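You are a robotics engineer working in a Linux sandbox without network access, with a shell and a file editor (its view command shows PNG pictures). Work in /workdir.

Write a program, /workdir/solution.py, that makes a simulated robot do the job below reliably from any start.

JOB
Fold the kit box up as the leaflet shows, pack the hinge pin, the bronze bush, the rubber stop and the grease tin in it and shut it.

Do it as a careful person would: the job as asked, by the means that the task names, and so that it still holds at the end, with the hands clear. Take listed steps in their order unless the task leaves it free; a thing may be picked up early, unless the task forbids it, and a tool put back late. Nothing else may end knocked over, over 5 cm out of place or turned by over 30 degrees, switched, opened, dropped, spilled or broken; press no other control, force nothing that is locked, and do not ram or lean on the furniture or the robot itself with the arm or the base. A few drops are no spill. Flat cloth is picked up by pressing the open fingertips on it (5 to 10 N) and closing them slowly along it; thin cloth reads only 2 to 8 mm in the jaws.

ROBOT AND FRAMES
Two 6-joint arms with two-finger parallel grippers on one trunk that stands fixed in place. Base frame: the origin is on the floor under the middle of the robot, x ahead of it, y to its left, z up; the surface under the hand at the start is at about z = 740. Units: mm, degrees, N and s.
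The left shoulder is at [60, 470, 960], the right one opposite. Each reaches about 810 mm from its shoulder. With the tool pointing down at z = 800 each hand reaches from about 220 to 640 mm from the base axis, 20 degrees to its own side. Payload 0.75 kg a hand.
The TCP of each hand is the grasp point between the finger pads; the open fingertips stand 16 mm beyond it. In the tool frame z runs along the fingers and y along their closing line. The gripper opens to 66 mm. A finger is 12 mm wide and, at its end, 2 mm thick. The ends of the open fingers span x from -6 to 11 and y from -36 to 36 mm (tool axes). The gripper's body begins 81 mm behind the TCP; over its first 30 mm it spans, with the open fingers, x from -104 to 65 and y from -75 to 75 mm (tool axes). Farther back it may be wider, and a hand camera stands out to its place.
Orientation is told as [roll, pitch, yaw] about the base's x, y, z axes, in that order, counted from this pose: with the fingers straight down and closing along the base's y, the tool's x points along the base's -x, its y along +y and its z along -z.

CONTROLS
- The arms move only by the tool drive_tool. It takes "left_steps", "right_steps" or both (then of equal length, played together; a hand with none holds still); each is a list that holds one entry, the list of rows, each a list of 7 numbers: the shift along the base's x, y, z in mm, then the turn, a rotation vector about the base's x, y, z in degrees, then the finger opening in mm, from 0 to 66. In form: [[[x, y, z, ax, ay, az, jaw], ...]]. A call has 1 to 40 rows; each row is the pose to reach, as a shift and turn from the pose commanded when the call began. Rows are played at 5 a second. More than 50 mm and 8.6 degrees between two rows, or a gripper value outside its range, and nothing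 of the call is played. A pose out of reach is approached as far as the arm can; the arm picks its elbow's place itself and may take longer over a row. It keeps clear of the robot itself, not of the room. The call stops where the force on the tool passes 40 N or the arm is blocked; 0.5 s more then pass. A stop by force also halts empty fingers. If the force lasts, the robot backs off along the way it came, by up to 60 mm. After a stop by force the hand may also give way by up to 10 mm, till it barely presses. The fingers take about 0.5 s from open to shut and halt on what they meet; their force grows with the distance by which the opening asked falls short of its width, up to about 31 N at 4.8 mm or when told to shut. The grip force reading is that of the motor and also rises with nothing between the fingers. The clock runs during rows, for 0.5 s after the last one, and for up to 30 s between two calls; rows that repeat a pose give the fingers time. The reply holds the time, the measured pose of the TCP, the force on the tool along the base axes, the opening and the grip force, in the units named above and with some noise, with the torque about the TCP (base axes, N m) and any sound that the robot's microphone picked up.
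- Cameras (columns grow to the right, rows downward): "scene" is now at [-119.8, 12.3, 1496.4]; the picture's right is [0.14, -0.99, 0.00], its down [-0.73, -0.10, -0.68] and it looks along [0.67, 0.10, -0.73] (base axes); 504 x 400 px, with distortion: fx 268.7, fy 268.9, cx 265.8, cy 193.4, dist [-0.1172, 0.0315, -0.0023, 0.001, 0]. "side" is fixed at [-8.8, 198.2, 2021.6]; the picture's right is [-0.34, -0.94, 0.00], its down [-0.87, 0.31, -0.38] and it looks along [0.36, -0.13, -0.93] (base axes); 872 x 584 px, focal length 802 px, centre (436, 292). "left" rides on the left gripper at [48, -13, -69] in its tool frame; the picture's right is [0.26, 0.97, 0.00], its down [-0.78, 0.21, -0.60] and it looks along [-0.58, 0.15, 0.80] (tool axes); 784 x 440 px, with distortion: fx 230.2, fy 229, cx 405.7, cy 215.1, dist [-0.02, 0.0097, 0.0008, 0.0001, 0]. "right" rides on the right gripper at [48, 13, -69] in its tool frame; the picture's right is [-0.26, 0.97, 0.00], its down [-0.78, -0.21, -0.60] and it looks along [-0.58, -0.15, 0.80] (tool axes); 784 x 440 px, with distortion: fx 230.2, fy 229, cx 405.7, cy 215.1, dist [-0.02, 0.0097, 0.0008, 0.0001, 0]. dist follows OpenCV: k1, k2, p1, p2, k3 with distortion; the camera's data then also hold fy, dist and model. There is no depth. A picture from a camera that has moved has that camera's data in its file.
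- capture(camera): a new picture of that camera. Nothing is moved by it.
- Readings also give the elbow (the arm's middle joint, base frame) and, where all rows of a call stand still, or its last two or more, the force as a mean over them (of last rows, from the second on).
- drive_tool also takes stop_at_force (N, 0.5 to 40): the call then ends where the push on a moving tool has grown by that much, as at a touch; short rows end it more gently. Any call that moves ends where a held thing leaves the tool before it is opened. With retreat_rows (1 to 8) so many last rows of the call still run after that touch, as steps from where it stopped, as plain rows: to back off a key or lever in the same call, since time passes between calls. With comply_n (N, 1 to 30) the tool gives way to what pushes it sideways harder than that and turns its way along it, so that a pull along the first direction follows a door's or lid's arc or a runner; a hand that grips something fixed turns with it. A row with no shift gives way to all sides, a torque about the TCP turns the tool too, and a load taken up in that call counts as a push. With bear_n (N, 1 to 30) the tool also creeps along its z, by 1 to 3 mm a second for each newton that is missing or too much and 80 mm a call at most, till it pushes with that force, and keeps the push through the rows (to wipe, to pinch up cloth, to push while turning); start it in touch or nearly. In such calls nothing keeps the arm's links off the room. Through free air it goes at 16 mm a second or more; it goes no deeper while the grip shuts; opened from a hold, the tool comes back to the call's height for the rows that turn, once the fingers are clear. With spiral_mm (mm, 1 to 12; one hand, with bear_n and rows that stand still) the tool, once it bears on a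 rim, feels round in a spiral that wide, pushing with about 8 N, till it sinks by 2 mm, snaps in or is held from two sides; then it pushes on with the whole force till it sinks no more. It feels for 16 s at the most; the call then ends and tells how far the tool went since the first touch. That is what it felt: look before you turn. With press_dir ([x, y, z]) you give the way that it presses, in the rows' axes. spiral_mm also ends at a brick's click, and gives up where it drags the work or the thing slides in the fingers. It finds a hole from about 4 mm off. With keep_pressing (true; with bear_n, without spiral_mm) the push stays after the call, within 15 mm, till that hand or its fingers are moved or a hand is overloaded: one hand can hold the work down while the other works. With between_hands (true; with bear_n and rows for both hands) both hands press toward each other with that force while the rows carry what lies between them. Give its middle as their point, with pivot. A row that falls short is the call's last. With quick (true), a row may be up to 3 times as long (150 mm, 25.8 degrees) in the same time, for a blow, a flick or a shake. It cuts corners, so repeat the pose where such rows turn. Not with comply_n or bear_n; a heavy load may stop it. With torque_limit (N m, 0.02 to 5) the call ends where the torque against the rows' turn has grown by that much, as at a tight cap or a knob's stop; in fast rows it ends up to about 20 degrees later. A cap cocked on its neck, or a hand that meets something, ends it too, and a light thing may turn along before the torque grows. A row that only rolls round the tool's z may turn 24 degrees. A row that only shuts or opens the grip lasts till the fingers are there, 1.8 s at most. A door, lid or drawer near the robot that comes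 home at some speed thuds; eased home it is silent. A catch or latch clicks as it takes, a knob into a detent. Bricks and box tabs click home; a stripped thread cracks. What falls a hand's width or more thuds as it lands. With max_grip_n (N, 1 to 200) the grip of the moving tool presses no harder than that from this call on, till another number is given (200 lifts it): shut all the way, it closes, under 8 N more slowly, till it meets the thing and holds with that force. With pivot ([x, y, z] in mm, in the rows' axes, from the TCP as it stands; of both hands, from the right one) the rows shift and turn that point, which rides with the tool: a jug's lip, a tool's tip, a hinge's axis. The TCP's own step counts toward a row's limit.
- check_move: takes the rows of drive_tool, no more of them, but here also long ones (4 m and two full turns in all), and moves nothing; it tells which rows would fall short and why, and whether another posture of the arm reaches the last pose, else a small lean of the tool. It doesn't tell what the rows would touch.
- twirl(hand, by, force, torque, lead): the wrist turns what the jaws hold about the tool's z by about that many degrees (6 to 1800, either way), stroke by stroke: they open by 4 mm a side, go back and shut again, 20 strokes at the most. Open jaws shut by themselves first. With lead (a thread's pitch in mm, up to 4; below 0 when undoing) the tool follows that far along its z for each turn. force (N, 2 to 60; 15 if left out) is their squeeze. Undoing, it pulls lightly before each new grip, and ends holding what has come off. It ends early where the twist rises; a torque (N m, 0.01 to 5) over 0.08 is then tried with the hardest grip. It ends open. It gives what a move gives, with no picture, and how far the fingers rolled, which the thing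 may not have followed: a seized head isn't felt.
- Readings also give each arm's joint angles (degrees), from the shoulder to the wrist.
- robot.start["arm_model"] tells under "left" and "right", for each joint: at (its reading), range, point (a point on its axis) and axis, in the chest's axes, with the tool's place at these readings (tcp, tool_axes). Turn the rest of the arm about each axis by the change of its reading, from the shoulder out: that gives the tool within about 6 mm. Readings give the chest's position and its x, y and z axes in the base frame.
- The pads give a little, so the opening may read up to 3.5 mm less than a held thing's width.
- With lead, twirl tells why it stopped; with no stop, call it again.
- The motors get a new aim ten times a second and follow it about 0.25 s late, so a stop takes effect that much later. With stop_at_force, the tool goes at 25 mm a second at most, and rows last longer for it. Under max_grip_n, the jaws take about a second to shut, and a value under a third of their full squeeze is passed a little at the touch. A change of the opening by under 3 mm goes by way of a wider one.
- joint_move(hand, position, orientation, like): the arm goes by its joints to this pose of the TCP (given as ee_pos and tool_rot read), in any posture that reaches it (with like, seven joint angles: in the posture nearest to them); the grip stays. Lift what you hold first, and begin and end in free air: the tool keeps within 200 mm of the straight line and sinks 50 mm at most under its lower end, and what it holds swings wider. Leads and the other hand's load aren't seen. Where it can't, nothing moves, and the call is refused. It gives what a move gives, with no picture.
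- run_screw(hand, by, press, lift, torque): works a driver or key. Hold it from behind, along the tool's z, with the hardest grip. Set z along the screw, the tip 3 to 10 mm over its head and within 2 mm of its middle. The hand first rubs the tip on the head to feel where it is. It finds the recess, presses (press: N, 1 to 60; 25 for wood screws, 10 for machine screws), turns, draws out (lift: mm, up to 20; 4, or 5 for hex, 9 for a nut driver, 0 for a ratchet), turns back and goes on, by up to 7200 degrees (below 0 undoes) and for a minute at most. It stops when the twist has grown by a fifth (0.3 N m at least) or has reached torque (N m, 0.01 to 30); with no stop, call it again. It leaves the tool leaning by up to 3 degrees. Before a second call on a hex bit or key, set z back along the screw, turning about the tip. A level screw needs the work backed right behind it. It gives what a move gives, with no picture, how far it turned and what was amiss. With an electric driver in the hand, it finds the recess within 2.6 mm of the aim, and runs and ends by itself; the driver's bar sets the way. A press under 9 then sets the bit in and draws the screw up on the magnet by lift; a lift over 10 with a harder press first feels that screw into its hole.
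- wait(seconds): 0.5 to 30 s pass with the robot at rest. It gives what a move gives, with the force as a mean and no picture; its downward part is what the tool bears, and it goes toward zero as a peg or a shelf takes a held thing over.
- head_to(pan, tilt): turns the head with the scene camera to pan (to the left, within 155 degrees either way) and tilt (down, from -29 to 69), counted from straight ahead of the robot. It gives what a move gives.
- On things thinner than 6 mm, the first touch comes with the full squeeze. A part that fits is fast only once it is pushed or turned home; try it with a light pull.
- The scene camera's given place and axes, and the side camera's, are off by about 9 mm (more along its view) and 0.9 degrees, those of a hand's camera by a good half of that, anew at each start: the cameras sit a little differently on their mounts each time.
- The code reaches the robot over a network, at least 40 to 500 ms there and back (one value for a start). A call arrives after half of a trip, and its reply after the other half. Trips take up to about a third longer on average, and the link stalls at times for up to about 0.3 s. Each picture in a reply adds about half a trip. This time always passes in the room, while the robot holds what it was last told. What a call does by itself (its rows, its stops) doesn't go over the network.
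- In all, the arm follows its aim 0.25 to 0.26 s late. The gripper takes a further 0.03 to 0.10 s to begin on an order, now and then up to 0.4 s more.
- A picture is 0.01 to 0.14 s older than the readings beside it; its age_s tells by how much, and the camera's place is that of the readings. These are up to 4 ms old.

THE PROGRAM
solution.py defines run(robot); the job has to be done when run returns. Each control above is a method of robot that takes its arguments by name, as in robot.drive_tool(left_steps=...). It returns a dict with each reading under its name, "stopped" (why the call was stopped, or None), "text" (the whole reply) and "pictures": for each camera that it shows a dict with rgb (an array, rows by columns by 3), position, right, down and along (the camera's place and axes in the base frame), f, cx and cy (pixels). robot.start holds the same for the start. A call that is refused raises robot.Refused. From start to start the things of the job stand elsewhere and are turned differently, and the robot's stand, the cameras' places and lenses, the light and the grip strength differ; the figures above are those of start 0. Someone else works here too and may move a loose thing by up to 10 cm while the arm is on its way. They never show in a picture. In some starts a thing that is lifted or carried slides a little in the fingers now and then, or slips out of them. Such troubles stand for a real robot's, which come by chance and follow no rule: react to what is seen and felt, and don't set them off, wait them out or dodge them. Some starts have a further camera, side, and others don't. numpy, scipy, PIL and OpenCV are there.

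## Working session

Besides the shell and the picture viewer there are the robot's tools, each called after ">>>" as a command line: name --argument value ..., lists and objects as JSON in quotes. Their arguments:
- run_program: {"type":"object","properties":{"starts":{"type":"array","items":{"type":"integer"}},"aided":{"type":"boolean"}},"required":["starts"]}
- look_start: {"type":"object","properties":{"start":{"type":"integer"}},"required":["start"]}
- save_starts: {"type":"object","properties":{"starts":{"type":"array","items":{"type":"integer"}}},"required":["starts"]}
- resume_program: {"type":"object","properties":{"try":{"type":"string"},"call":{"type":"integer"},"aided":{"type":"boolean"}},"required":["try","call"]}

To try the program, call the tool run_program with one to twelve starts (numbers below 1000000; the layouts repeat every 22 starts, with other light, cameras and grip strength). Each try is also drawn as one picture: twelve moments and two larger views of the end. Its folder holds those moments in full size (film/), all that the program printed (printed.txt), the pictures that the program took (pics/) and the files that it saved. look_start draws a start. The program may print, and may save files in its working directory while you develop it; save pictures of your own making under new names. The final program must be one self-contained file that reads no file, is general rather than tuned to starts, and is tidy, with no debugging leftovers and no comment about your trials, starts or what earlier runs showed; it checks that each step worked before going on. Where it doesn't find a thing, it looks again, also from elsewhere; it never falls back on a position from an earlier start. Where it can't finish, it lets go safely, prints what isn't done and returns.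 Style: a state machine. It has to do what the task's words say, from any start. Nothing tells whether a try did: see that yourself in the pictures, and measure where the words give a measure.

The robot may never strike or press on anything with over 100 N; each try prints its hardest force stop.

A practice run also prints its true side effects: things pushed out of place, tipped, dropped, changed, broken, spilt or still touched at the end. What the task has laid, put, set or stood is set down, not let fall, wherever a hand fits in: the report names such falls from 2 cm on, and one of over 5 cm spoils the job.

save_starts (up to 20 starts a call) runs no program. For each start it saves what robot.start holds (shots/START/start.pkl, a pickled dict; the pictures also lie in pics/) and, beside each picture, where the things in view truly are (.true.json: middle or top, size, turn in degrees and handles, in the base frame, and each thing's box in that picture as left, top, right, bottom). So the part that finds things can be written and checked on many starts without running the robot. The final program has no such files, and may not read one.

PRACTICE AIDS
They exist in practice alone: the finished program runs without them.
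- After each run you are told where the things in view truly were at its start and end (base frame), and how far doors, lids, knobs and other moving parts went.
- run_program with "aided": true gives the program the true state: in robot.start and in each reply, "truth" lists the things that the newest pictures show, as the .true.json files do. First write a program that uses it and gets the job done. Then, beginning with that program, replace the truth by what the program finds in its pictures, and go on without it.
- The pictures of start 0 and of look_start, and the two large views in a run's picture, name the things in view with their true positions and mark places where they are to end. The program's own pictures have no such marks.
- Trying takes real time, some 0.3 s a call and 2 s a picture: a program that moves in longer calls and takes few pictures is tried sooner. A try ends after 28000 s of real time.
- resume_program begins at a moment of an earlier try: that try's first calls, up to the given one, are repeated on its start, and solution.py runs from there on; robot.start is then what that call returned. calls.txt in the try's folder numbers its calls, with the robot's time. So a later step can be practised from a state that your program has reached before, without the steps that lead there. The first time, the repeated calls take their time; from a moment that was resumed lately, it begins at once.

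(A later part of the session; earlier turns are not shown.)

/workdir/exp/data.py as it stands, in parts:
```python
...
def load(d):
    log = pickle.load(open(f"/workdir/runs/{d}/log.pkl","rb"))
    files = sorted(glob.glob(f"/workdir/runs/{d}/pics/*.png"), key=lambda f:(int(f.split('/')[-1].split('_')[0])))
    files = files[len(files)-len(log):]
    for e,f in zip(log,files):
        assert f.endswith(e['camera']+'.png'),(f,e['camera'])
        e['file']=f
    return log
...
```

```bash
cd /workdir && sed -n '/fawitu0/,$p' runs/061_start28/notes.txt | grep -v "tips" | cut -c1-170 | sed 's/plinth [0-9]* table [0-9]*//'
```

```text
== fawitu0@523 406,53,1 fw=78
open room 27 q [18. 43. 81. 65. 67.  6.]  [0.7 0.5 0.2] est 78 38 0 #551 box 401,57,-179 fw=78
shut j48 [0.5 0.4 0.3] #552 box 401,57,-179 
wing j32 [ 1.2 -0.4 -2. ] #554 box 400,57,-180 back=33 fw=134 lid=3
== fawiin0@543 406,53,0 back=34
open room 26 q [17. 44. 84. 68. 67. -0.]  [0.1 0.4 0.4] est 80 33 2 #571 box 400,57,-180 back=35 fw=80 inner=99
shut j47 [-0.  -0.3 -0.1] #572 box 400,57,-180 
wing j8 [ 2.2 -0.2 -0.6] #574 box 400,57,-180 fw=172 lid=1
== fawiin1@564 405,53,-0 fw=98
gripped 22 [175. 125.   0.] j2 m[0. 1. 1.] #594 box 399,57,180 flap=20
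flap [126. 138.  -2.] j2 m[-2. -1. -1.] #595 box 399,57,180 back=38 flap=106
== flin0@584 404,53,-0 back=41 lid=3 flap=54
grasp right [261.   0.   0.] [-0.5  0.   0. ] 18 17.3
== hipipa0@605 404,53,-1 
grasp right [240.  20.   0.] [259.5  20.    0. ] 34 24.5
  . !634: stopped in row 9 (right hand): the held thing left the tool
TROUBLE stopped in row 9 (right hand): the held thing left the tool; the commanded pose is now the
== brbupa0@626 404,53,-1 
== pafo1@642 404,53,-1 
grasp right [260.  20.   0.] [259.4  20.    0. ] 34 22.8
!659: heard: thud
  . !659: stopped in row 6 (right hand): the held thing left the tool
TROUBLE stopped in row 6 (right hand): the held thing left the tool; the commanded pose is now the
== brbupa1@651 403,53,-1 
PART 77 bronze bush 0.41 None [519.0, -166.0, 750.0]
PART 84 bronze bush 0.83 [ 522.8 -155.7  750. ] [519.0, -166.0, 750.0]
PART 85 bronze bush 0.27 [ 522.8 -155.7  750. ] [519.0, -166.0, 750.0]
== pafo2@667 404,53,-1 
grasp right [280.  30.   0.] [199.4  30.    0. ] 34 24.5
!707: stopped in row 1 (right hand): the force on the tool passed its limit at 53 N (the readings are from after the stop)
TROUBLE stopped in row 1 (right hand): the force on the tool passed its limit at 53 N (the reading
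SEE 87 [ -3.1 -17.8  -0.1] [(66, 0), (113, 0)] front:45/90 flap:122/54 near wing:114/97 far wing:114/97
== brbupa2@692 387,58,3 front=45 lid=-0 flap=122 ns=96 nbe=26 nw=114 fs=88 fbe=-14 fw=114
SEE 88 [  0.8 -30.6   0. ] [(26, 0), (27, 0)] front:49/90 flap:116/54 far back ear:-9/96
SEE 89 [-0.4 -6.1  0.1] [(131, 0), (144, 0)] front:57/90 flap:124/54 near wing:106/97 far wing:117/97
== bowire2@724 413,72,2 front=57 back=38 lid=-9 ns=92 nbe=107 nw=106 fs=92 fbe=107 fw=117
grasp right [300.  30.   0.] [241.9  30.    0. ] 34 32.0
  . !756: stopped in row 1 (right hand): the held thing left the tool
TROUBLE stopped in row 1 (right hand): the held thing left the tool; the commanded pose is now the
SEE 91 [-1.6  2.9  0. ] [(179, 0), (251, 1)] flap:23/54 near wing:110/97 far wing:116/97
== brbupa3@747 407,94,3 front=89 back=29 flap=23 nbe=100 nw=110 fbe=98
PART 92 bronze bush 0.40 None [522.0, -160.0, 750.0]
SEE 100 [-1.1  2.3  0.1] [(246, 1)] flap:21/54 near wing:122/97 far wing:116/97
== pafo3@765 407,95,3 lid=-4 nw=122
SEE 101 [-0.8 -0.2 -0.3] [(99, 1)] near wing:122/97
SEE 102 [-1.2  0.1 -0.1] [(279, 1)] flap:42/54 far wing:105/97
== bowire3@790 413,57,1 back=22 lid=-1 flap=42 nw=101 fw=105
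TROUBLE the bronze bush is not where it was
== brbupa4@804 413,57,1 flap=57 nw=96 fw=98
grasp right [120. -30.   0.] [ 81.5 -30.    0. ] 34 6.1
TROUBLE the fingers missed the bronze bush
SEE 106 [-0.7  0.   0.3] [(262, 1)] lid:-7/-0
== brbupa5@814 379,44,14 back=8 lid=-7 flap=53 fw=89
PART 107 bronze bush 0.41 None [542.0, -243.0, 750.0]
== pafo4@827 379,44,14 back=4 lid=-2 fw=85
== bowire4@852 409,55,2 
grasp right [200.  20.   0.] [221.8  20.    0. ] 34 32.0
== brbupa6@866 410,52,2 fbe=77
grasp left [73.9  0.   0. ] [261.5   0.    0. ] 34 33.3
== rustpa0@887 410,52,2 
grasp left [260.  20.   0.] [241.5  20.    0. ] 46 44.5
  . !919: stopped in row 14 (left hand): the held thing left the tool
TROUBLE stopped in row 14 (left hand): the held thing left the tool; the commanded pose is now the
== grtipa0@909 410,52,1 
== pafo5@927 410,51,1 
!944: stopped in row 1 (left hand): the force on the tool passed its limit at 53 N (the readings are from after the stop)
TROUBLE stopped in row 1 (left hand): the force on the tool passed its limit at 53 N (the readings
== grtipa1@936 410,51,2 
!961: stopped in row 2 (left hand): the force on the tool passed its limit at 45 N (the readings are from after the stop)
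TROUBLE stopped in row 2 (left hand): the force on the tool passed its limit at 45 N (the readings
== grtipa2@952 411,50,2 
grasp left [180.  20.   0.] [241.9  20.    0. ] 46 44.2
== grtipa3@969 411,52,2 
SEE 135 [-0.8 -0.3  0.2] [(203, 1)] lid:5/-1
gripped 22 [200.  38.  -1.] j2 m[-1.  5. -4.] #1000 box 406,56,-178 fbe=78 flap=49 lid=-1 nw=97
top [-17. 214.  -2.] j2 m[-2. -1.  3.] #1002 box 404,55,-178 back=90 fbe=90 fs=89 flap=-14 lid=8
== bawaup1@991 410,51,1 back=43 lid=3 flap=9 fbe=89
SEE 138 [-0.8 -2.2 -0.2] [(31, 1), (6, 0)] front:100/90 far back ear:89/98
lowered [-51.  75.  -1.] j62 m[-1.  2. -3.] #1031 box 405,54,-179 fbe=98 flap=6 lid=66
bent [-18.  78.   1.] j0 m[ 1. -1.  2.] #1041 box 405,54,-179 fbe=96 flap=-11
tucked [-11.  53.   1.] j0 m[ 1. -1.  2.] #1042 box 406,55,-179 flap=-14 lid=74
pressed [-15.  51.  -9.] j0 m[-9. 10.  1.] #1049 box 411,49,-180 back=87 fbe=89 flap=-79 lid=92 nbe=90
SEE 139 [-1.4 -0.8  0.1] [(141, 1), (144, 1), (158, 1), (197, 1)] flap:2/-35
== lish0@1012 410,36,2 back=51 lid=53 flap=2 nbe=95 fw=90
SEE 140 [-0.7 -6.2  0.5] [(112, 1)] flap:13/-35
SEE 141 [ 1.  -1.9 -0.2] [(41, 1), (42, 1)] back:99/90 lid:58/65 flap:13/-35
lowered [-51.  76.   2.] j61 m[-0.  2. -4.] #1077 box 406,39,-178 back=90 flap=-35 lid=65
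bent [-18.  79.   1.] j0 m[ 1. -1. -0.] #1083 box 406,40,-178 
tucked [-8. 54.  3.] j0 m[3. 1. 1.] #1084 box 406,42,-178 lid=76
pressed [-11.  51. -11.] j0 m[-11.  14.   1.] #1091 box 410,38,-179 back=87 flap=-79 lid=92
SEE 142 [-0.4 -0.3  0.3] [(146, 1), (147, 1), (155, 1), (208, 1)] flap:2/-35
== lish1@1058 412,32,2 lid=56 fw=92
STOP at lish2
END  t=2655 real=3294 #1102 box 407,36,-178 back=50 ffe=90 fw=88 flap=-35 front=90 inner=99 lid=54 nfe=90 nw=95 rim=80
```

```bash
cd /workdir && ls runs/061_start28/pics | grep png | sort -n | awk -F_ '$1>=690 && $1<=765 || $1>=925 && $1<=985' | tr '\n' ' '; python3 - <<'E'
import pickle,numpy as np
np.set_printoptions(suppress=True,precision=1,linewidth=200)
c=pickle.load(open('/workdir/runs/061_start28/calls.pkl','rb'))
print()
for arm,lo,hi in(('right',628,634),('right',700,708),('right',750,757),('left',938,945),('left',955,962),('left',972,980)):
    for r in c:
        a=r[arm]
        if lo<=a['n']<=hi: print(arm,a['n'],a['P'][0],'F',a['F'],'jaw',a['jaw'],'dq',a['cmd']-a['q'])
    print()
L=pickle.load(open('/workdir/runs/061_start28/log.pkl','rb'))
last={}
for l in L:
    for n in('bronze bush','grease tin','kit box'):
        t=l['true'].get(n)
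        if t and l['n']>600:
            v=(t['centre'],t.get('tilt'))
            if n not in last or np.linalg.norm(np.array(v[0])-last[n][0])>4: print(l['n'],n,v); last[n]=v
E
```

```text
690_right.png 692_right.png 704_scene.png 705_left.png 706_right.png 707_scene.png 709_scene.png 710_left.png 712_left.png 714_left.png 716_left.png 718_right.png 720_right.png 722_right.png 724_right.png 729_scene.png 730_left.png 731_right.png 734_right.png 761_scene.png 762_left.png 763_right.png 765_scene.png 925_left.png 926_right.png 929_left.png 942_left.png 946_scene.png 947_left.png 948_right.png 950_left.png 964_scene.png 965_left.png 966_right.png 967_scene.png 969_scene.png 973_scene.png 974_left.png 975_right.png 977_left.png 
right 629 [ 545.9 -301.   806. ] F [2.1 1.2 2.4] jaw 61.9 dq [-0.2 -0.2 -0.4  0.2  0.  -0.2]
right 630 [ 546.7 -301.3  751.1] F [-2.4  1.   3.9] jaw 61.9 dq [-0.1 -0.4 -0.4 -0.  -0.2  0.1]
right 631 [ 551.4 -300.2  754.6] F [-9.9 -2.6  3.9] jaw 61.9 dq [-0.1 -0.6 -0.5 -0.  -0.3  0.3]
right 632 [ 545.2 -301.8  748.3] F [-3.6 -0.4  5.4] jaw 24.5 dq [-0.  -0.4  0.3  0.1 -0.4  0. ]
right 633 [ 554.7 -299.5  785.9] F [ 3.4  0.8 -6.6] jaw 24.5 dq [-0.  -2.2 -0.3 -0.  -0.2  0.3]
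right 634 [446.1  32.6 768.7] F [0.7 1.2 4.2] jaw 0.0 dq [ 25.5  31.2 -32.2  -3.2  -2.   11.9]

right 700 [ 527.5 -157.4  763.5] F [ 0.3 -0.1 -3.7] jaw 61.9 dq [-0.1 -1.7 -0.4  0.3 -0.2 -0.1]
right 701 [ 528.9 -156.8  764.6] F [-5.7 -1.8 -1.3] jaw 61.9 dq [-0.1 -1.6  0.2  0.6 -0.7 -0.7]
right 702 [ 522.4 -160.4  751.1] F [-5.5 -2.1  5.7] jaw 24.5 dq [-0.1 -0.7  1.1  0.5 -1.  -0.6]
right 703 [ 527.6 -157.3  788. ] F [ 8.2  2.6 -7. ] jaw 24.5 dq [ 0.  -2.6  0.9  0.6 -0.7 -0.7]
right 704 [448.4  28.7 766.5] F [-7.4 -9.8 22.2] jaw 24.5 dq [ 0.   1.6  1.8 -0.2 -0.4  1.5]
right 705 [449.2  28.1 766.5] F [ 3.1 10.2 31.3] jaw 24.8 dq [-0.1  2.1 -0.4  3.   3.6 -1.5]
right 706 [452.1  31.  780.1] F [ 8.5 16.4 33. ] jaw 24.8 dq [-0.2  2.6 -5.2  7.6  9.4 -6.3]
right 707 [453.1  30.2 780.1] F [ -7.1 -11.7   2. ] jaw 24.5 dq [-0.3  3.5 -6.8  9.5 10.5 -8.4]
right 708 [ 522.9 -159.2  766.4] F [-0.2  0.8  2.6] jaw 24.5 dq [-0.5 -0.9  0.2  0.8 -0.2 -0.5]

right 751 [ 526.6 -160.4  810.4] F [1.2 1.2 3.6] jaw 61.5 dq [-0.3 -0.8  0.   0.3 -0.1 -0.2]
right 752 [ 530.  -159.   757.9] F [-13.8  -5.    4. ] jaw 61.5 dq [-0.2 -0.8 -0.6  0.4 -0.1 -0.2]
right 753 [ 530.9 -159.1  759.1] F [-13.9  -6.    2.8] jaw 61.5 dq [-0.2 -0.9 -0.4  0.4 -0.1  0. ]
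right 754 [ 527.8 -162.   751.9] F [-12.9  -4.9   5.6] jaw 32.0 dq [-0.1 -0.7  0.3  0.1 -0.4 -0.1]
right 755 [ 531.4 -159.4  788.3] F [14.2  6.  -6. ] jaw 32.3 dq [-0.1 -2.4  0.2  0.3 -0.4  0. ]
right 756 [458.3  53.8 769.4] F [2.6 0.9 2.8] jaw 0.0 dq [ 28.2  -2.3   5.3 -20.2 -39.9  88.9]
right 757 [ 532.7 -158.5  789. ] F [-4.8 -1.1  3.5] jaw 0.0 dq [-0.  -1.4 -0.7  0.2  0.1  0. ]

left 939 [449.1  63.5 805.9] F [ 1.  -1.2  3.8] jaw 59.8 dq [-0.1 -0.7  0.3 -0.  -0.4 -0.4]
left 940 [448.8  62.8 750.7] F [-6.9  8.8 20.7] jaw 59.5 dq [-0.1  1.4  0.1 -0.1 -0.7  0.1]
left 941 [449.   63.  750.7] F [ 1.8  0.1 29. ] jaw 59.2 dq [-0.1  1.4 -0.2 -0.1  1.5  0. ]
left 942 [451.3  60.8 759.3] F [ 2.6 -2.2 30.4] jaw 59.5 dq [-0.   1.8 -3.2 -0.3  5.4 -0.1]
left 943 [452.5  60.2 763. ] F [ 4.1 -3.9 37.3] jaw 59.8 dq [-0.   2.6 -6.2 -0.2  9.5 -0.6]
left 944 [452.7  60.4 763. ] F [-6.7  7.1  1.4] jaw 59.8 dq [-0.2  3.1 -6.9  0.2 10.2 -1.5]
left 945 [437.6  68.3 868.8] F [ 8.  -8.7 -3. ] jaw 65.6 dq [ 0.3 -2.4  0.  -0.2 -0.4  0.2]

left 955 [449.6  62.4 806. ] F [ 0.  -0.7  2. ] jaw 59.8 dq [-0.  -0.7  0.1 -0.2 -0.2 -0.2]
left 956 [449.3  61.6 750.8] F [-4.2  5.7 19.3] jaw 59.2 dq [ 0.   1.3 -0.1 -0.  -0.5  0.3]
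left 957 [449.3  61.6 750.8] F [ 0.4  1.3 25.2] jaw 59.2 dq [-0.   1.2 -0.4  0.1  1.5  0.2]
left 958 [450.7  60.2 756.2] F [ 2.1 -1.4 28.3] jaw 59.2 dq [-0.   1.6 -2.5  0.   4.3 -0.1]
left 959 [452.6  58.6 763.1] F [ 5.2 -4.4 28.6] jaw 59.5 dq [-0.   1.9 -5.  -0.1  7.6 -0.3]
left 960 [453.   59.  763.1] F [ 3.9 -3.3 39.8] jaw 59.5 dq [-0.1  2.7 -7.1  0.  10.7 -0.7]
left 961 [447.8  64.7 746.6] F [ 4.1 -4.7  0. ] jaw 59.2 dq [-0.6  4.3 -7.   0.2 11.4 -1. ]
left 962 [434.9  63.9 864.3] F [ 8.4 -9.4 -3.1] jaw 65.6 dq [ 0.7 -2.1 -0.4 -0.  -0.1 -0.2]

left 972 [432.7  58.3 808.6] F [ 0.3 -1.8  3.5] jaw 59.5 dq [-0.2 -0.7  0.   0.1 -0.2 -0.1]
left 973 [432.9  57.1 753.6] F [-5.5  5.9  5.4] jaw 59.5 dq [-0.2 -0.6 -0.2 -0.2 -0.5  0.2]
left 974 [430.2  60.1 748.4] F [-4.   5.3  7. ] jaw 44.2 dq [-0.3 -0.3  0.2  0.2 -0.   0. ]
left 975 [435.8  52.8 787.6] F [-0.1 -1.5 -6.2] jaw 44.2 dq [-0.2 -2.5 -0.5  0.   0.1 -0.3]
left 976 [454.4  79.7 771.6] F [-0.8  1.5  3.1] jaw 44.2 dq [-0.1  0.1 -1.7 -0.1  1.   0.3]
left 977 [455.6  76.2 775.5] F [-4.7  6.3  1.2] jaw 44.2 dq [ 0.1 -1.1 -0.3 -0.2 -0.1  0.1]
left 978 [453.7  76.3 778.3] F [ 7.8 -9.  -1.8] jaw 44.2 dq [ 0.1 -1.8  0.2 -0.2 -0.1  0.2]
left 979 [455.   73.4 781.5] F [-1.   1.5 -1.4] jaw 44.2 dq [-0.  -1.8 -0.6 -0.3 -0.4 -0.1]
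left 980 [454.5  75.2 775.5] F [-4.   5.8 -0.3] jaw 44.2 dq [-0.1 -1.2 -0.1 -0.2 -0.6 -0.4]

603 bronze bush ([542.0, -302.0, 750.0], 0)
603 grease tin ([376.0, 347.0, 750.0], 0)
603 kit box ([399.0, 57.0, 741.0], 0)
640 bronze bush ([524.0, -248.0, 750.0], 0)
665 bronze bush ([519.0, -166.0, 750.0], 0)
695 kit box ([383.0, 84.0, 741.0], 0)
722 bronze bush ([524.0, -165.0, 750.0], 0)
745 kit box ([407.0, 88.0, 741.0], 0)
750 kit box ([402.0, 99.0, 741.0], 0)
763 bronze bush ([522.0, -160.0, 750.0], 0)
802 kit box ([408.0, 62.0, 741.0], 0)
825 bronze bush ([542.0, -243.0, 750.0], 0)
825 kit box ([373.0, 48.0, 741.0], 0)
864 kit box ([404.0, 59.0, 741.0], 0)
881 bronze bush ([460.0, 29.0, 753.0], 0)
925 grease tin ([443.0, 66.0, 753.0], 180)
950 kit box ([405.0, 55.0, 741.0], 0)
967 grease tin ([423.0, 61.0, 753.0], 180)
985 grease tin ([445.0, 76.0, 753.0], 180)
1030 bronze bush ([461.0, 25.0, 753.0], 0)
1056 bronze bush ([462.0, 12.0, 753.0], 0)
1056 grease tin ([444.0, 62.0, 753.0], 180)
1056 kit box ([405.0, 41.0, 741.0], 0)
1098 bronze bush ([464.0, 8.0, 753.0], 0)
1098 kit box ([407.0, 36.0, 741.0], 0)
```

```bash
cd /workdir && ls && ls src bak exp && wc -l src/*.py && cat final.sh build.sh
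```

```text
__pycache__
bak
build.sh
exp
final.sh
lib.py
nt.sh
pics
runs
shots
sm.sh
solution.py
src
start0
sub.py
vw.py
bak:
e9_049.py
solution_057.py
solution_059.py
src_049
src_050
src_052
src_053
src_054
src_056
src_057
src_058

exp:
a1.py
a2.py
base0.py
cal.pkl
data.py
dev.py
dry.py
e1.py
e10.py
e11.py
e12.py
e2.py
e3.py
e4.py
e5.py
e6.py
e7.py
e8.py
e9.py
ends.py
faults.py
flat.py
full.py
geo.py
k1.py
k2.py
k3.py
k4.py
kin.py
kin2.py
lay.py
mont.py
part.py
t1.py
t10.py
t11.py
t12.py
t13.py
t14.py
t15.py
t16.py
t17.py
t18.py
t19.py
t2.py
t20.py
t21.py
t22.py
t23.py
t24.py
t25.py
t26.py
t27.py
t28.py
t2b.py
t3.py
t4.py
t5.py
t6.py
t7.py
t8.py
t9.py
tips.py
un.py
w1.py
w2.py

src:
00_head.py
10_arm.py
20_card.py
22_parts.py
25_room.py
30_sight.py
32_track.py
33_find.py
35_moves.py
40_job.py
50_states.py
    56 src/00_head.py
   261 src/10_arm.py
   197 src/20_card.py
    55 src/22_parts.py
    67 src/25_room.py
   210 src/30_sight.py
   119 src/32_track.py
   108 src/33_find.py
   183 src/35_moves.py
   690 src/40_job.py
   103 src/50_states.py
  2049 total
#!/bin/bash
# clean build
cd /workdir; cat src/*.py | grep -v '# DEV$' > solution.py; python3 -m py_compile solution.py; grep -nE "note\(|SPY|\.say|brief|DEV" solution.py; wc solution.py
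#!/bin/bash
# ./build.sh exp/eN.py [runs/NNN_startS mark] : practice build (optionally to resume at a mark);  lib.py is for offline use
cd /workdir
(cat src/*.py exp/dev.py; echo "OFFLINE=True") > lib.py
[ -n "$1" ] && cat src/*.py exp/dev.py $1 > solution.py
[ -n "$2" ] && python3 - "$2" "$3" <<'P'
import sys,pickle,base64
n,s=pickle.load(open(sys.argv[1]+'/marks.pkl','rb'))[sys.argv[2]]
open('solution.py','a').write(f"\nRESUME={base64.b64encode(pickle.dumps((sys.argv[2],n,s)))!r}\n"); print('resume at call',n)
P
python3 -m py_compile solution.py
```

```bash
cd /workdir && cat src/35_moves.py
```

```text
# ---------------------------------------------------------------- folding moves

CREASE_TORQUE = 1.0
U, V = vec(1, 0, 0), vec(0, 1, 0)


def ray(degrees):
    return vec(cos(degrees), sin(degrees))


class Stance:
    """Poses of a hand whose fingers close across a crease, told by distance from the crease and height.

    `camera` is the hand camera's side in card coordinates; the fingers point `lean` degrees away from it."""

    def __init__(self, card, panel, along, camera, lean):
        self.card, self.panel, self.camera, self.lean = card, PANELS[panel], camera, lean
        self.origin, self.outward = self.panel.crease + along * np.abs(self.panel.axis), self.panel.way

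    def pose(self, out, height, roll=0, jaw=66, finger=0, along=0, push=(0, 0)):
        """`finger` is 1 to place the outer fingertip, -1 the inner one. A roll above 0 lowers the outer finger."""
        outward, camera = self.card.axes @ self.outward, self.card.axes @ self.camera
        down = -UP * cos(roll) - outward * sin(roll)
        tip = self.card.at(*self.origin) + out * outward + (max(height, 1) + 5 * abs(sin(self.lean))) * UP + along * camera
        return Pose(tip - finger * jaw / 2 * (outward * cos(roll) - UP * sin(roll)),
                    tool_axes(down * cos(self.lean) - camera * sin(self.lean), camera), jaw, push[0] * outward + push[1] * UP)

    def place(self, pose, finger=0):
        """Distance from the crease, height and way along the crease of a fingertip."""
        outward, closing = self.card.axes @ self.outward, pose.axes[:, 1]
        tip = pose.tip + finger * np.sign(closing @ outward) * closing * pose.jaw / 2 - self.card.at(*self.origin)
        return vec(tip @ outward, tip[2] - 5 * abs(sin(self.lean)), tip @ self.card.axes @ self.camera)


def pressing(card, u, v, heading, tilt, spin):
    """Shut fingers on the card, the hand leaning toward `heading` (0: away from the robot, 90: toward the lid)."""
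    frame = turn(UP * heading) @ turn([0, tilt, 0]) @ turn(UP * spin)
    return Pose(card.at(u, v, 4 + 5 * sin(tilt) * abs(cos(spin))), tool_axes(card.axes @ -frame[:, 2], card.axes @ frame[:, 0]), 0)


def grasping(middle, heading, lean, roll, jaw):
    """Fingers on both sides of a part's middle, closing across `heading`, their ends just over what it lies on."""
    frame = turn(UP * heading) @ turn([roll, 0, 0]) @ turn([0, lean, 0])
    height = 4 + 5 * abs(sin(lean)) + jaw / 2 * abs(sin(roll)) - PART_MIDDLE
    return Pose(middle + frame[:, 2] * height / frame[2, 2], tool_axes(-frame[:, 2], frame[:, 0]), jaw)


def side_path(stance, angles):
    """The outer finger carries a side's free edge round its crease."""
    panel, poses = stance.panel, []
    for angle in angles:
        bite = np.interp(angle, (25, 80, 110), (12, 15, 11))
        tip = vec(0, HALF) + panel.depth * ray(angle) + HALF * ray(angle - 90) - bite * ray(max(angle, 85))
        force = CREASE_TORQUE * panel.width * min(1, (angle - 20) / 90) / (panel.depth - bite)
        poses.append(stance.pose(*tip, 0, 66, 1, push=force * ray(angle + 90)))
    return poses


def ear_path(stance, first, last):
    """The outer fingertip sweeps an ear round its crease, low down, so that the side wall hardly gives way."""
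    poses = [stance.pose(np.interp(first, (-45, -15), (58, 44)), 16, 3, 66, 1, np.interp(first, (-45, -15), (29, 36)))]
    for angle in (min(first, -15), -15, 5, 25, 45, 70, 95, 120, 140, last, last):
        out, along = vec(1, 0) + 44 * ray(90 + angle) + (2 + 5 * sin(angle)) * ray(angle)
        pose = stance.pose(out, 16, np.interp(angle, (30, 120), (3, -14)), np.interp(angle, (0, 45, 95, 140), (62, 36, 26, 0)), 1, along)
        poses.append(pose.pushing(-1.2 * stance.card.axes @ (stance.outward * cos(angle) + stance.camera * sin(angle))))
    return poses


def lid_point(back, lid, lever=143):
    return vec(0, HALF) + 49 * ray(back) + lever * ray(back + lid)


def flap_grip(stance, back, lid, flap, pull=0, jaw=0):
    """The fingers clamped on the flap's edge, pulling the lid taut."""
    slope = back + lid + flap
    return stance.pose(*(lid_point(back, lid) + 25 * ray(slope)), 90 - slope, jaw, push=pull * ray(back + lid + 15))


def flap_approach(stance, back, lid, flap):
    """The fingers scoop the flap off the table, or else come at it edge on, and clamp it."""
    grip = flap_grip(stance, back, lid, max(flap, 54 - back - lid))
    if back + lid < 6:
        return [stance.pose(out, height, 36, jaw, 1) for out, height, jaw in ((240, 3, 50), (221, 3, 50), (210, 14, 25))] + [grip]
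    return [grip.backed(30).with_jaw(66), grip.with_jaw(66), grip]


def hoist_path(stance, start):
    """The fingers swing the lid up by its flap till the back wall stands."""
    return [flap_grip(stance, back, 8, flap, 4) for back, flap in ((12, 40), (30, 30), (48, 20), (64, 8), (78, -4), (90, -15))
            if back > min(start, 80)]


def lowering_path(stance):
    """They follow it back down to where it rests, and let go."""
    return [flap_grip(stance, *row) for row in ((75, 4, -10, 2), (60, 2, 0, 1), (46, 0, 8), (46, 0, 8, 0, 50))]


def flap_path(stance):
    """They fold the flap in, with the lid half raised."""
    return [flap_grip(stance, back, 0, flap) for back, flap in ((45, 60), (42, 85), (40, 108))]


def wing_pose(card, wing, point, angle, skew, jaw):
    """The fingers reach down the raised lid to a `point` outward of and over a wing's crease.

    They close across a wing folded by `angle`, and come `skew` degrees from the side of its free edge."""
    panel, (axes, shift) = PANELS[wing], card.frames()["lid"]
    tip, edgeward = (panel.way * outward + UP * over for outward, over in (point, ray(angle)))
    along = -V * cos(skew) - edgeward * sin(skew)
    return Pose(axes @ (panel.crease + 38 * V + tip) + shift, tool_axes(axes @ along, axes @ edgeward * -panel.way[0]), jaw)


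def wing_turn_path(card, wing):
    """The fingers clamp a wing and turn it as far as they have room over the lid.

    Gives the open pose at the start, the way there and the way back."""
    def clamp(angle, jaw=0):
        return wing_pose(card, wing, 28 * ray(angle), angle, np.interp(angle, (40, 125), (5, 30)), jaw)

    first = card[wing]
    return clamp(first, 50), [*map(clamp, np.linspace(first, 135, 12))], [clamp(115), clamp(95), clamp(75), clamp(75, 30)]


def wing_squeeze_path(card, wing):
    """One finger behind the lid and one on the wing's free edge roll the wing over and squeeze it flat."""
    def squeeze(fold, lever, behind, jaw=0):
        front, back = lever * ray(fold) + HALF * ray(fold - 90), vec(-behind, -3)
        return wing_pose(card, wing, (front + back) / 2, -np.arctan2(*(front - back)) / RAD, 10, jaw)

    first = card[wing]
    rolling = [squeeze(fold, 41, 12) for fold in np.linspace(first, 120, 7)]
    return squeeze(first, 41, 12, 66), [*rolling, squeeze(140, 33, 18), squeeze(165, 28, 25)], [squeeze(115, 38, 15, 66)]


def lid_push(stance, back, lid, lever=52, push=(0, 0)):
    """The inner fingertip on the lid's back; the outer one is on the back wall once that stands."""
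    tip = lid_point(back, lid, lever) + 2 * ray(back + lid - 90)
    span = tip - (2, 36) if back >= 90 else 66 * ray(110)
    return stance.pose(*tip, np.arctan2(span[1], -span[0]) / RAD, min(66, np.linalg.norm(span)), -1, push=push)


def flap_push(stance, lid, flap, push=(0, 0)):
    """The shut fingers, coming from the front wall's side, on the back of the flap."""
    out, height = lid_point(90, lid) + 25 * ray(90 + lid + flap) + 2.5 * ray(lid + flap)
    return stance.pose(-153 - out, height, 55, 0, push=push)


def roll_pose(stance, front, rim, inner, lever, roll, wall=None, push=(0, 0)):
    """The inner finger on the inner wall, `lever` from its crease; the outer one behind a front wall at `wall` degrees."""
    slope = front + rim + inner
    edge = vec(0, HALF) + 49 * ray(front) + 7 * ray(front + rim) + 45.5 * ray(slope) + HALF * ray(slope - 90)
    tip = edge - (45.5 - lever) * ray(max(slope, 113 - roll))
    jaw = 0 if wall is None else (HALF - (tip - (0, HALF)) @ ray(wall - 90)) / (ray(-roll) @ ray(wall - 90))
    return stance.pose(*tip, roll, jaw, -1, push=push)


def raise_path(stance):
    """The shut fingers get under the inner wall's edge and carry the front wall up."""
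    return [stance.pose(112, 2.5, 35, 0), stance.pose(99, 3, 35, 0)] + [
        roll_pose(stance, front, 15, inner, 32, 35, None, (-1.2, lift)) for front, inner, lift in (
            (0, 13, 2), (3, 37, 2), (18, 49, 1), (42, 49, 0), (62, 45, 0), (77, 40, -1), (88, 36, -1))]


def brake_path(stance):
    """The fingers clamp the inner wall and the rim flat and turn them, so that only the rim's crease can fold."""
    return [stance.pose(*(vec(0, HALF) + 46 * ray(front)), roll, 0, push=(0, -down)) for front, roll, down in (
        (48, 35, 0), (45, 20, 5), (38, 10, 8), (30, 0, 8), (22, -10, 8), (15, -20, 8), (12, -28, 8))]


def roll_path(stance):
    """The outer finger stands the front wall up; the inner one rolls the inner wall over and drags it down."""
    return [stance.pose(*(vec(0, HALF) + 36 * ray(front) + 2 * ray(front - 90)), 35, 66, 1, push=(-inward, 0))
            for front, inward in ((15, 0), (40, 1), (65, 2), (88, 3))] + [
        stance.pose(2, height, roll, jaw, 1, push=(-2, -down)) for height, roll, jaw, down in (
            (36, 35, 38, 2), (33, 25, 36, 5), (29, 15, 33, 6), (21, 7, 32, 4), (15, 0, 27, 2))]


def lock_path(stance):
    """The fingers squeeze the double wall, rock it outward to lift its tabs over the floor and inward to seat them."""
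    return [stance.pose(2, height, roll, max(jaw, 9), 1, push=(-1, -down)).with_jaw(jaw) for height, roll, jaw, down in (
        (11, 0, 26, 2), (10, 4, 18, 2), (10, 8, 0, 2), (10, 12, 0, 2), (10, 0, 0, 3), (10, -6, 0, 6), (10, -12, 0, 6))]
```

```bash
cd /workdir && cat src/50_states.py && cat exp/full.py
```

```text
# ---------------------------------------------------------------- the state machine

State = namedtuple("State", "goal reached act tries needs expected", defaults=((), ()))

PINCHES = {"far side": (-60, -V, 15), "near side": (-15, -V, 15), "inner": (0, -U, 8), "flap": (0, -U, 17)}
EARS = {"near back ear": ((10, 10), 163, 4, 90), "far back ear": ((-10, 10), 163, 4, 90),
        "near front ear": ((0, 10), 155, 0.5, 78), "far front ear": ((0, 10), 155, 0.5, 78)}


def work_states(job):
    """The states in their order. `needs` are states that must still hold, `expected` the folds that acting may leave."""
    found = State("parts found", lambda: all(part.middle is not None for part in job.parts), job.search, 3)
    placed = State("box within reach", job.in_place, job.bring_to_place, 6)
    ready = (found, State("room made for folding", lambda: not job.in_the_way(), job.make_room, 10), placed)

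    def loosened(panel, slack=0):
        *how, least = PINCHES[panel]
        return State(f"{panel} loosened", lambda: job.card.slope(panel) > least - slack, partial(job.loosen, panel, *how), 7,
                     ready, [{panel: least + 4}])

    def side_up(end, spot):
        side = f"{end} side"
        return State(f"{side} up", lambda: job.card[side] > 70, partial(job.fold_side, side, spot), 4,
                     (*ready, loosened(side, 4)), [{side: 82, f"{end} front ear": -30, f"{end} back ear": -30}])

    def ear_in(ear):
        *how, least = EARS[ear]
        return State(f"{ear} in", lambda: job.card[ear] > least, partial(job.fold_ear, ear, *how), 4, ready, [{ear: least + 8}])

    back_up = State("back wall up", lambda: job.card["back"] > 25, job.raise_back, 4, (*ready, loosened("flap", 4)), BACK_RAISED)

    def wing_in(wing):
        turned = State(f"{wing} turned up", lambda: job.card[wing] > 62, partial(job.fold_wing, wing, wing_turn_path, 10), 4,
                       (), [{wing: 76}])
        return State(f"{wing} in", lambda: job.card[wing] > 89, partial(job.fold_wing, wing, wing_squeeze_path, 1.5), 4,
                     (found, placed, back_up, turned), [{wing: 97}])

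    def packed(part):
        return State(f"{part.name} packed", lambda: part.packed, partial(job.pack, part), 10, (found, placed))

    return [State("card found", lambda: job.card_seen, job.survey, 3),
            *map(loosened, PINCHES),
            side_up("near", (45, 35)), side_up("far", (-40, 35)),
            *map(ear_in, EARS),
            State("front wall locked", lambda: job.locked, job.lock_front, 4, (*ready, loosened("inner", 4)), [FRONT_SPRUNG, RIM_CREASED]),
            back_up, wing_in("near wing"), wing_in("far wing"),
            State("flap in", lambda: job.card["flap"] > 38, job.fold_flap, 4, (found, placed, back_up), [{"flap": 52}]),
            *map(packed, job.parts),
            State("lid shut", lambda: job.seen_shut, job.shut, 4, (placed, back_up), [LID_SHUT, LID_AJAR, LID_SPRUNG])]


class Machine:
    """Goes round check, act and look until the last state's goal is seen; trouble leads by way of letting go."""

    def __init__(self, robot):
        self.job, self.refused = Job(robot), robot.Refused
        self.states, self.tries, self.mishaps = work_states(self.job), Counter(), 0
        self.state = self.states[0]

    def check(self):
        while self.states and self.states[0].reached():
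            self.states.pop(0)
        if not self.states:
            return None
        for self.state in (*self.states[0].needs, self.states[0]):
            if not self.state.reached():
                break
            del self.tries[self.state.goal]
        self.tries[self.state.goal] += 1
        return self.act if self.tries[self.state.goal] <= self.state.tries else self.give_up

    def act(self):
        self.state.act()
        return self.look

    def look(self):
        self.job.watch(self.state.expected)
        self.mishaps = 0
        return self.check

    def let_go(self):
        self.job.let_go()
        return self.look

    def give_up(self):
        print("Not done:", ", ".join(state.goal for state in self.states))

    def run(self):
        phase = self.check
        while phase:
            try:
                phase = phase()
            except (Trouble, self.refused) as trouble:
                print(f"{self.state.goal}: {trouble}")
                note("TROUBLE", str(trouble)[:90])  # DEV
                self.mishaps += 1
                phase = self.let_go if self.mishaps < 5 else self.give_up


def run(robot):
    Machine(robot).run()
UNTIL = None; MOST = 2
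```

```bash
cd /workdir && cat src/00_head.py src/10_arm.py
```

```text
"""Folds the kit box as its leaflet shows, packs the four parts and shuts the lid."""
import re
from collections import Counter, namedtuple
from copy import copy
from functools import partial
from itertools import product

import cv2
import numpy as np
from scipy.ndimage import map_coordinates
from scipy.spatial import cKDTree
from scipy.spatial.distance import cdist
from scipy.spatial.transform import Rotation

TABLE = 740.0
UP = np.array([0.0, 0.0, 1.0])
LEVEL = np.array([1.0, 1.0, 0.0])
RAD = np.pi / 180


class Trouble(Exception):
    """A step of the job could not be done."""


def vec(*values):
    return np.array(values, float)


def unit(v):
    return np.asarray(v, float) / np.linalg.norm(v, axis=-1, keepdims=True)


def sin(degrees):
    return np.sin(degrees * RAD)


def cos(degrees):
    return np.cos(degrees * RAD)


def turn(rotvec):
    """Rotation matrix of a rotation vector in degrees."""
    return cv2.Rodrigues(np.asarray(rotvec, float) * RAD)[0]


def rotvec(matrix):
    return Rotation.from_matrix(matrix).as_rotvec(degrees=True)


def sample(image, pixels):
    return map_coordinates(image, [pixels[..., 1], pixels[..., 0]], order=1, mode="nearest")


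def block(xs, ys, zs, spacing=18):
    axes = [np.linspace(low, high, int((high - low) / spacing) + 2) for low, high in (xs, ys, zs)]
    return np.stack(np.meshgrid(*axes), -1).reshape(-1, 3)


# ---------------------------------------------------------------- arms

TIP = vec(4.1, 0, 16)
UPPER_ARM, FOREARM, HAND_LENGTH = np.hypot(59.55, 300), 300.0, 199.7
LINKS = np.array([[0, 0, 0], [59.55, 0, 300], [200, 0, 0], [100, 0, 0], [105, 0, 0], [94.7, 0, 0]])
FLANGE = np.array([[0, 0, 1], [0, 1, 0], [-1, 0, 0.0]])
DOWNWARD = np.diag([-1.0, 1, -1])
JOINT_RANGE = np.array([[-175, -104, 2, -175, -105, -175], [175, 70, 178, 175, 126, 175.0]])
FRICTION = vec(0.2, 0.62, 0.42, 0.11, 0.1, 0.3)
SAG = vec(0, 0.135, 0.16, 0.4, 0.3, 0)
STIFFNESS = vec(45, 260, 230, 55, 40, 15) * 1000 * RAD


class Pose:
    """Place of the point midway between the fingertips, the tool's axes, the jaw opening and the force to exert."""

    def __init__(self, tip, axes, jaw, push=(0, 0, 0)):
        self.tip, self.axes, self.jaw, self.push = np.asarray(tip, float), axes, float(jaw), np.asarray(push, float)

    @property
    def tcp(self):
        return self.tip - self.axes @ TIP

    def shifted(self, by):
        return Pose(self.tip + by, self.axes, self.jaw, self.push)

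    def backed(self, way):
        return self.shifted(-way * self.axes[:, 2])

    def with_jaw(self, jaw):
        return Pose(self.tip, self.axes, jaw, self.push)

    def pushing(self, push=(0, 0, 0)):
        return Pose(self.tip, self.axes, self.jaw, push)

    def toward(self, other, part):
        swing = rotvec(other.axes @ self.axes.T)
        return Pose(self.tip + part * (other.tip - self.tip), turn(swing * part) @ self.axes,
                    self.jaw + part * (other.jaw - self.jaw), self.push + part * (other.push - self.push))


def tool_axes(along, camera_side):
    """Tool axes with the fingers pointing `along` and the hand camera toward `camera_side`."""
    z = unit(along)
    y = unit(np.cross(z, camera_side))
    return np.stack([np.cross(y, z), y, z], 1)


class Arm:
    """Kinematics of one arm, and what is known of the errors of its readings."""

    def __init__(self, name, reply):
        self.name, self.side = name, 1 if name == "left" else -1
        self.shoulder = vec(60, 470 * self.side, 960)
        self.errors = np.zeros(18)
        self.mount_error = np.zeros(6)
        self.sliding = np.zeros(6)
        self.lag = np.zeros(6)
        self.read(reply)
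        self.aim = self.joints.copy()
        self.command = self.goal = pose = self.pose
        picture = reply["pictures"][name]
        self.mount = (pose.axes.T @ (picture["position"] - pose.tcp),
                      pose.axes.T @ np.stack([picture[k] for k in ("right", "down", "along")], 1))

    def read(self, reply):
        axes = Rotation.from_euler("xyz", reply[self.name + "_tool_rot"], degrees=True).as_matrix() * vec(-1, 1, -1)
        self.joints = self.solve(Pose(reply[self.name + "_ee_pos"] + axes @ TIP, axes, 0))
        self.opening = reply[self.name + "_opening"]
        self.force = np.array(reply.get(self.name + "_mean force", reply[self.name + "_ft_force"]))  # DEV

    def chain(self, q):
        """Points on and directions of the joint axes, then the TCP and the tool's axes."""
        s = self.side
        local = np.array([[0, 0, -s], [0, 1, 0], [0, 1, 0], [-s, 0, 0], [0, 1, 0], [-s, 0, 0.0]])
        frame, at, points, axes = np.eye(3), self.shoulder, [], []
        for axis, angle, link in zip(local, q - vec(0, 0, 90, 0, 0, 0), LINKS):
            points.append(at)
            axes.append(frame @ axis)
            frame = frame @ turn(axis * angle)
            at = at + frame @ link
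        return np.array(points), np.array(axes), at, frame @ FLANGE

    def pose_at(self, q, jaw):
        tcp, axes = self.chain(q)[2:]
        return Pose(tcp + axes @ TIP, axes, jaw)

    def solve(self, pose):
        """Joint angles for a pose; one beyond reach gives the stretched arm."""
        wrist = pose.tcp - HAND_LENGTH * pose.axes[:, 2] - self.shoulder
        span = np.linalg.norm(wrist)
        heading = np.arctan2(wrist[1], wrist[0]) / RAD
        at_shoulder = np.arccos(min(1, (UPPER_ARM ** 2 + span ** 2 - FOREARM ** 2) / (2 * UPPER_ARM * span)))
        at_elbow = np.arccos(max(-1, (UPPER_ARM ** 2 + FOREARM ** 2 - span ** 2) / (2 * UPPER_ARM * FOREARM)))
        crook = np.arctan2(300, 59.55)
        lift = (crook - np.arcsin(wrist[2] / span) - at_shoulder) / RAD
        bend = 270 - (crook + at_elbow) / RAD
        m = (turn(UP * heading) @ turn([0, lift + bend - 90, 0])).T @ pose.axes @ FLANGE.T
        return vec(-self.side * heading, lift, bend, -self.side * np.arctan2(m[1, 0], -m[2, 0]) / RAD,
                   np.arccos(np.clip(m[0, 0], -1, 1)) / RAD, -self.side * np.arctan2(m[0, 1], m[0, 2]) / RAD)

    def room(self, pose):
        """Degrees to spare at the tightest joint, counting a stretched elbow and a straight wrist."""
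        q = self.solve(pose)
        return min((q - JOINT_RANGE[0]).min(), (JOINT_RANGE[1] - q).min(), (q[2] - 18) / 2, q[4] - 8)

    def eased(self, pose):
        """The pose, leaned toward the shoulder as far as is needed to reach it."""
        lean = turn(2 * unit(np.cross(UP, self.shoulder - pose.tip)))
        for _ in range(20):
            if self.solve(pose)[2] > 26:
                break
            pose = Pose(pose.tip, lean @ pose.axes, pose.jaw, pose.push)
        return pose

    def weight(self, q):
        """Torques of the arm's own weight about its joints."""
        points, axes, tcp, tool = self.chain(q)
        hand = points[4] + 0.45 * (tcp - points[4]) - 15 * tool[:, 0]
        torque = np.zeros(6)
        for joints, mass, centre in ((2, 0.8, points[1:3].mean(0)), (4, 0.75, points[[2, 4]].mean(0)), (6, 1.0, hand)):
            moment = np.cross(centre - points[:joints], -0.00981 * mass * UP)
            torque[:joints] += (axes[:joints] * moment).sum(1)
        return torque

    def error_basis(self, q):
        """Joint errors per unit of offset, of play and of bending under the arm's own weight."""
        torque = self.weight(q)
        return np.hstack([np.eye(6), np.diag(np.tanh(torque / 0.08)), np.diag(torque)])

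    def true_joints(self, q):
        return q + self.error_basis(q) @ self.errors

    @property
    def pose(self):
        """Where the hand truly is."""
        return self.pose_at(self.true_joints(self.joints), self.opening)

    def levers(self, pose):
        """Joint torques per unit of force at the fingertips."""
        points, axes = self.chain(self.solve(pose))[:2]
        return np.cross(axes, pose.tip - points)

    def command_for(self, pose):
        """The pose to ask for next, so that the hand truly comes to `pose`."""
        q = self.solve(pose)
        q = q - self.error_basis(q - self.errors[:6]) @ self.errors + self.levers(pose) @ pose.push / STIFFNESS
        self.sliding = np.clip(self.sliding + (q + self.lag - self.aim) / 0.2, -1, 1)
        self.aim, self.goal = q + self.lag, pose
        return self.pose_at(self.aim + FRICTION * self.sliding - SAG * self.weight(q), pose.jaw)

    def halted(self):
        """After a stop the hand is told to stay where it is."""
        self.aim, self.sliding = self.joints + self.lag, np.zeros(6)
        self.command = self.pose_at(self.joints - SAG * self.weight(self.joints), self.goal.jaw)
        self.goal = self.pose.with_jaw(self.goal.jaw)

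    def miss(self):
        """The way from where the fingertips are to where they were sent."""
        return self.goal.tip - self.pose.tip

    def force_for(self, way):
        """The force that bends the arm by that way."""
        levers = self.levers(self.goal)
        return np.linalg.solve(levers.T @ (levers * RAD / STIFFNESS[:, None]), way)

    def learn_lag(self, gain):
        """In free air: takes note of how far the joints fell short."""
        self.lag = np.clip(self.lag + gain * np.clip(self.aim - self.lag - self.joints, -1, 1), -1, 1)


class Body:
    """Moves the two arms along lists of true poses."""

    def __init__(self, robot):
        self.robot = robot
        self.left, self.right = Arm("left", robot.start), Arm("right", robot.start)
        self.arms = (self.left, self.right)
        self.heard, self.load = "", None

    def take(self, reply):
        for arm in self.arms:
            arm.read(reply)
        self.heard += reply["text"]
        SPY.calls.append({a.name: dict(n=SPY.n, t=reply["t"], q=a.joints, aim=a.aim, cmd=a.solve(a.command), s=a.sliding, F=a.force, T=reply[a.name + '_ft_torque'], P=(a.command.tip, a.command.axes), lag=a.lag.copy(), jaw=a.opening) for a in self.arms})  # DEV

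    def play(self, tracks, **options):
        """Plays one pose a row for each arm in `tracks`."""
        rows, origin = {arm: [] for arm in tracks}, []
        for i in range(max(map(len, tracks.values()))):
            last = {arm: rows[arm][-1] if rows[arm] else arm.command for arm in tracks}
            ahead = {arm: arm.command_for(track[min(i, len(track) - 1)]) for arm, track in tracks.items()}
            parts = max(steps_between(last[arm], ahead[arm], 45, 8.4) for arm in tracks)
            origin += [i] * parts
            for arm in tracks:
                rows[arm] += [last[arm].toward(ahead[arm], k / parts) for k in range(1, parts + 1)]
        for first in range(0, len(origin), 40):
            steps = {}
            for arm in tracks:
                chunk, base = rows[arm][first:first + 40], arm.command
                steps[arm.name + "_steps"] = [[np.r_[p.tcp - base.tcp, rotvec(p.axes @ base.axes.T),
                                                     np.clip(p.jaw, 0, 66)].round(3).tolist() for p in chunk]]
                arm.command = chunk[-1]
            reply = self.robot.drive_tool(**steps, **options)
            self.take(reply)
            if reply["stopped"] or "out of reach" in reply["text"]:
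                for arm in tracks:
                    arm.halted()
                row = re.search(r"stopped in row (\d+).*left the tool", reply["text"])
                if not row or self.load:
                    raise Trouble(reply["stopped"] or "a pose was out of reach")
                done = origin[first + int(row[1]) - 1]
                return self.play({arm: track[done:] or track[-1:] for arm, track in tracks.items()}, **options)

    def move(self, arm, poses, step=20, rest=1, **options):
        """Goes through the poses in straight lines, `step` mm a row."""
        self.play({arm: straight(arm.goal, poses, step) + [poses[-1]] * rest}, **options)

    def go(self, arm, pose):
        """Goes through free air by the joints, after which the commanded pose is known exactly."""
        command = arm.command_for(pose)
        angles = Rotation.from_matrix(command.axes @ DOWNWARD).as_euler("xyz", degrees=True)
        self.take(self.robot.joint_move(hand=arm.name, position=command.tcp.tolist(), orientation=angles.tolist()))
        arm.command = command

    def wait(self, seconds):
        self.take(self.robot.wait(seconds=seconds))

    def settle(self, arm, within=2.0):
        """In free air: makes up for what the hand fell short of its goal."""
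        for _ in range(4):
            if np.linalg.norm(arm.miss()) < within:
                break
            short = 0.7 * arm.miss()
            arm.command = arm.command.shifted(-short)
            arm.aim = arm.aim - arm.solve(arm.goal) + arm.solve(arm.goal.shifted(-short))
            self.play({arm: [arm.goal]})

    def follow(self, arm, poses, step=6, most=10, only=1):
        """Goes through the poses against what resists, pushing harder as the hand falls behind."""
        extra = np.zeros(3)
        for pose in poses:
            self.move(arm, [pose.pushing(pose.push + extra)], step, rest=0)
            SPY.trace(arm)  # DEV
            extra = extra + 0.7 * arm.force_for(arm.miss() * only) * only
            extra *= most / max(most, np.linalg.norm(extra))


def steps_between(a, b, step, swing=7.5):
    return max(1, int(np.ceil(np.linalg.norm(b.tip - a.tip) / step)),
               int(np.ceil(np.linalg.norm(rotvec(b.axes @ a.axes.T)) / swing)))


def straight(start, poses, step):
    track = []
    for a, b in zip([start] + poses, poses):
        count = steps_between(a, b, step)
        track += [a.toward(b, k / count) for k in range(1, count + 1)]
    return track
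```

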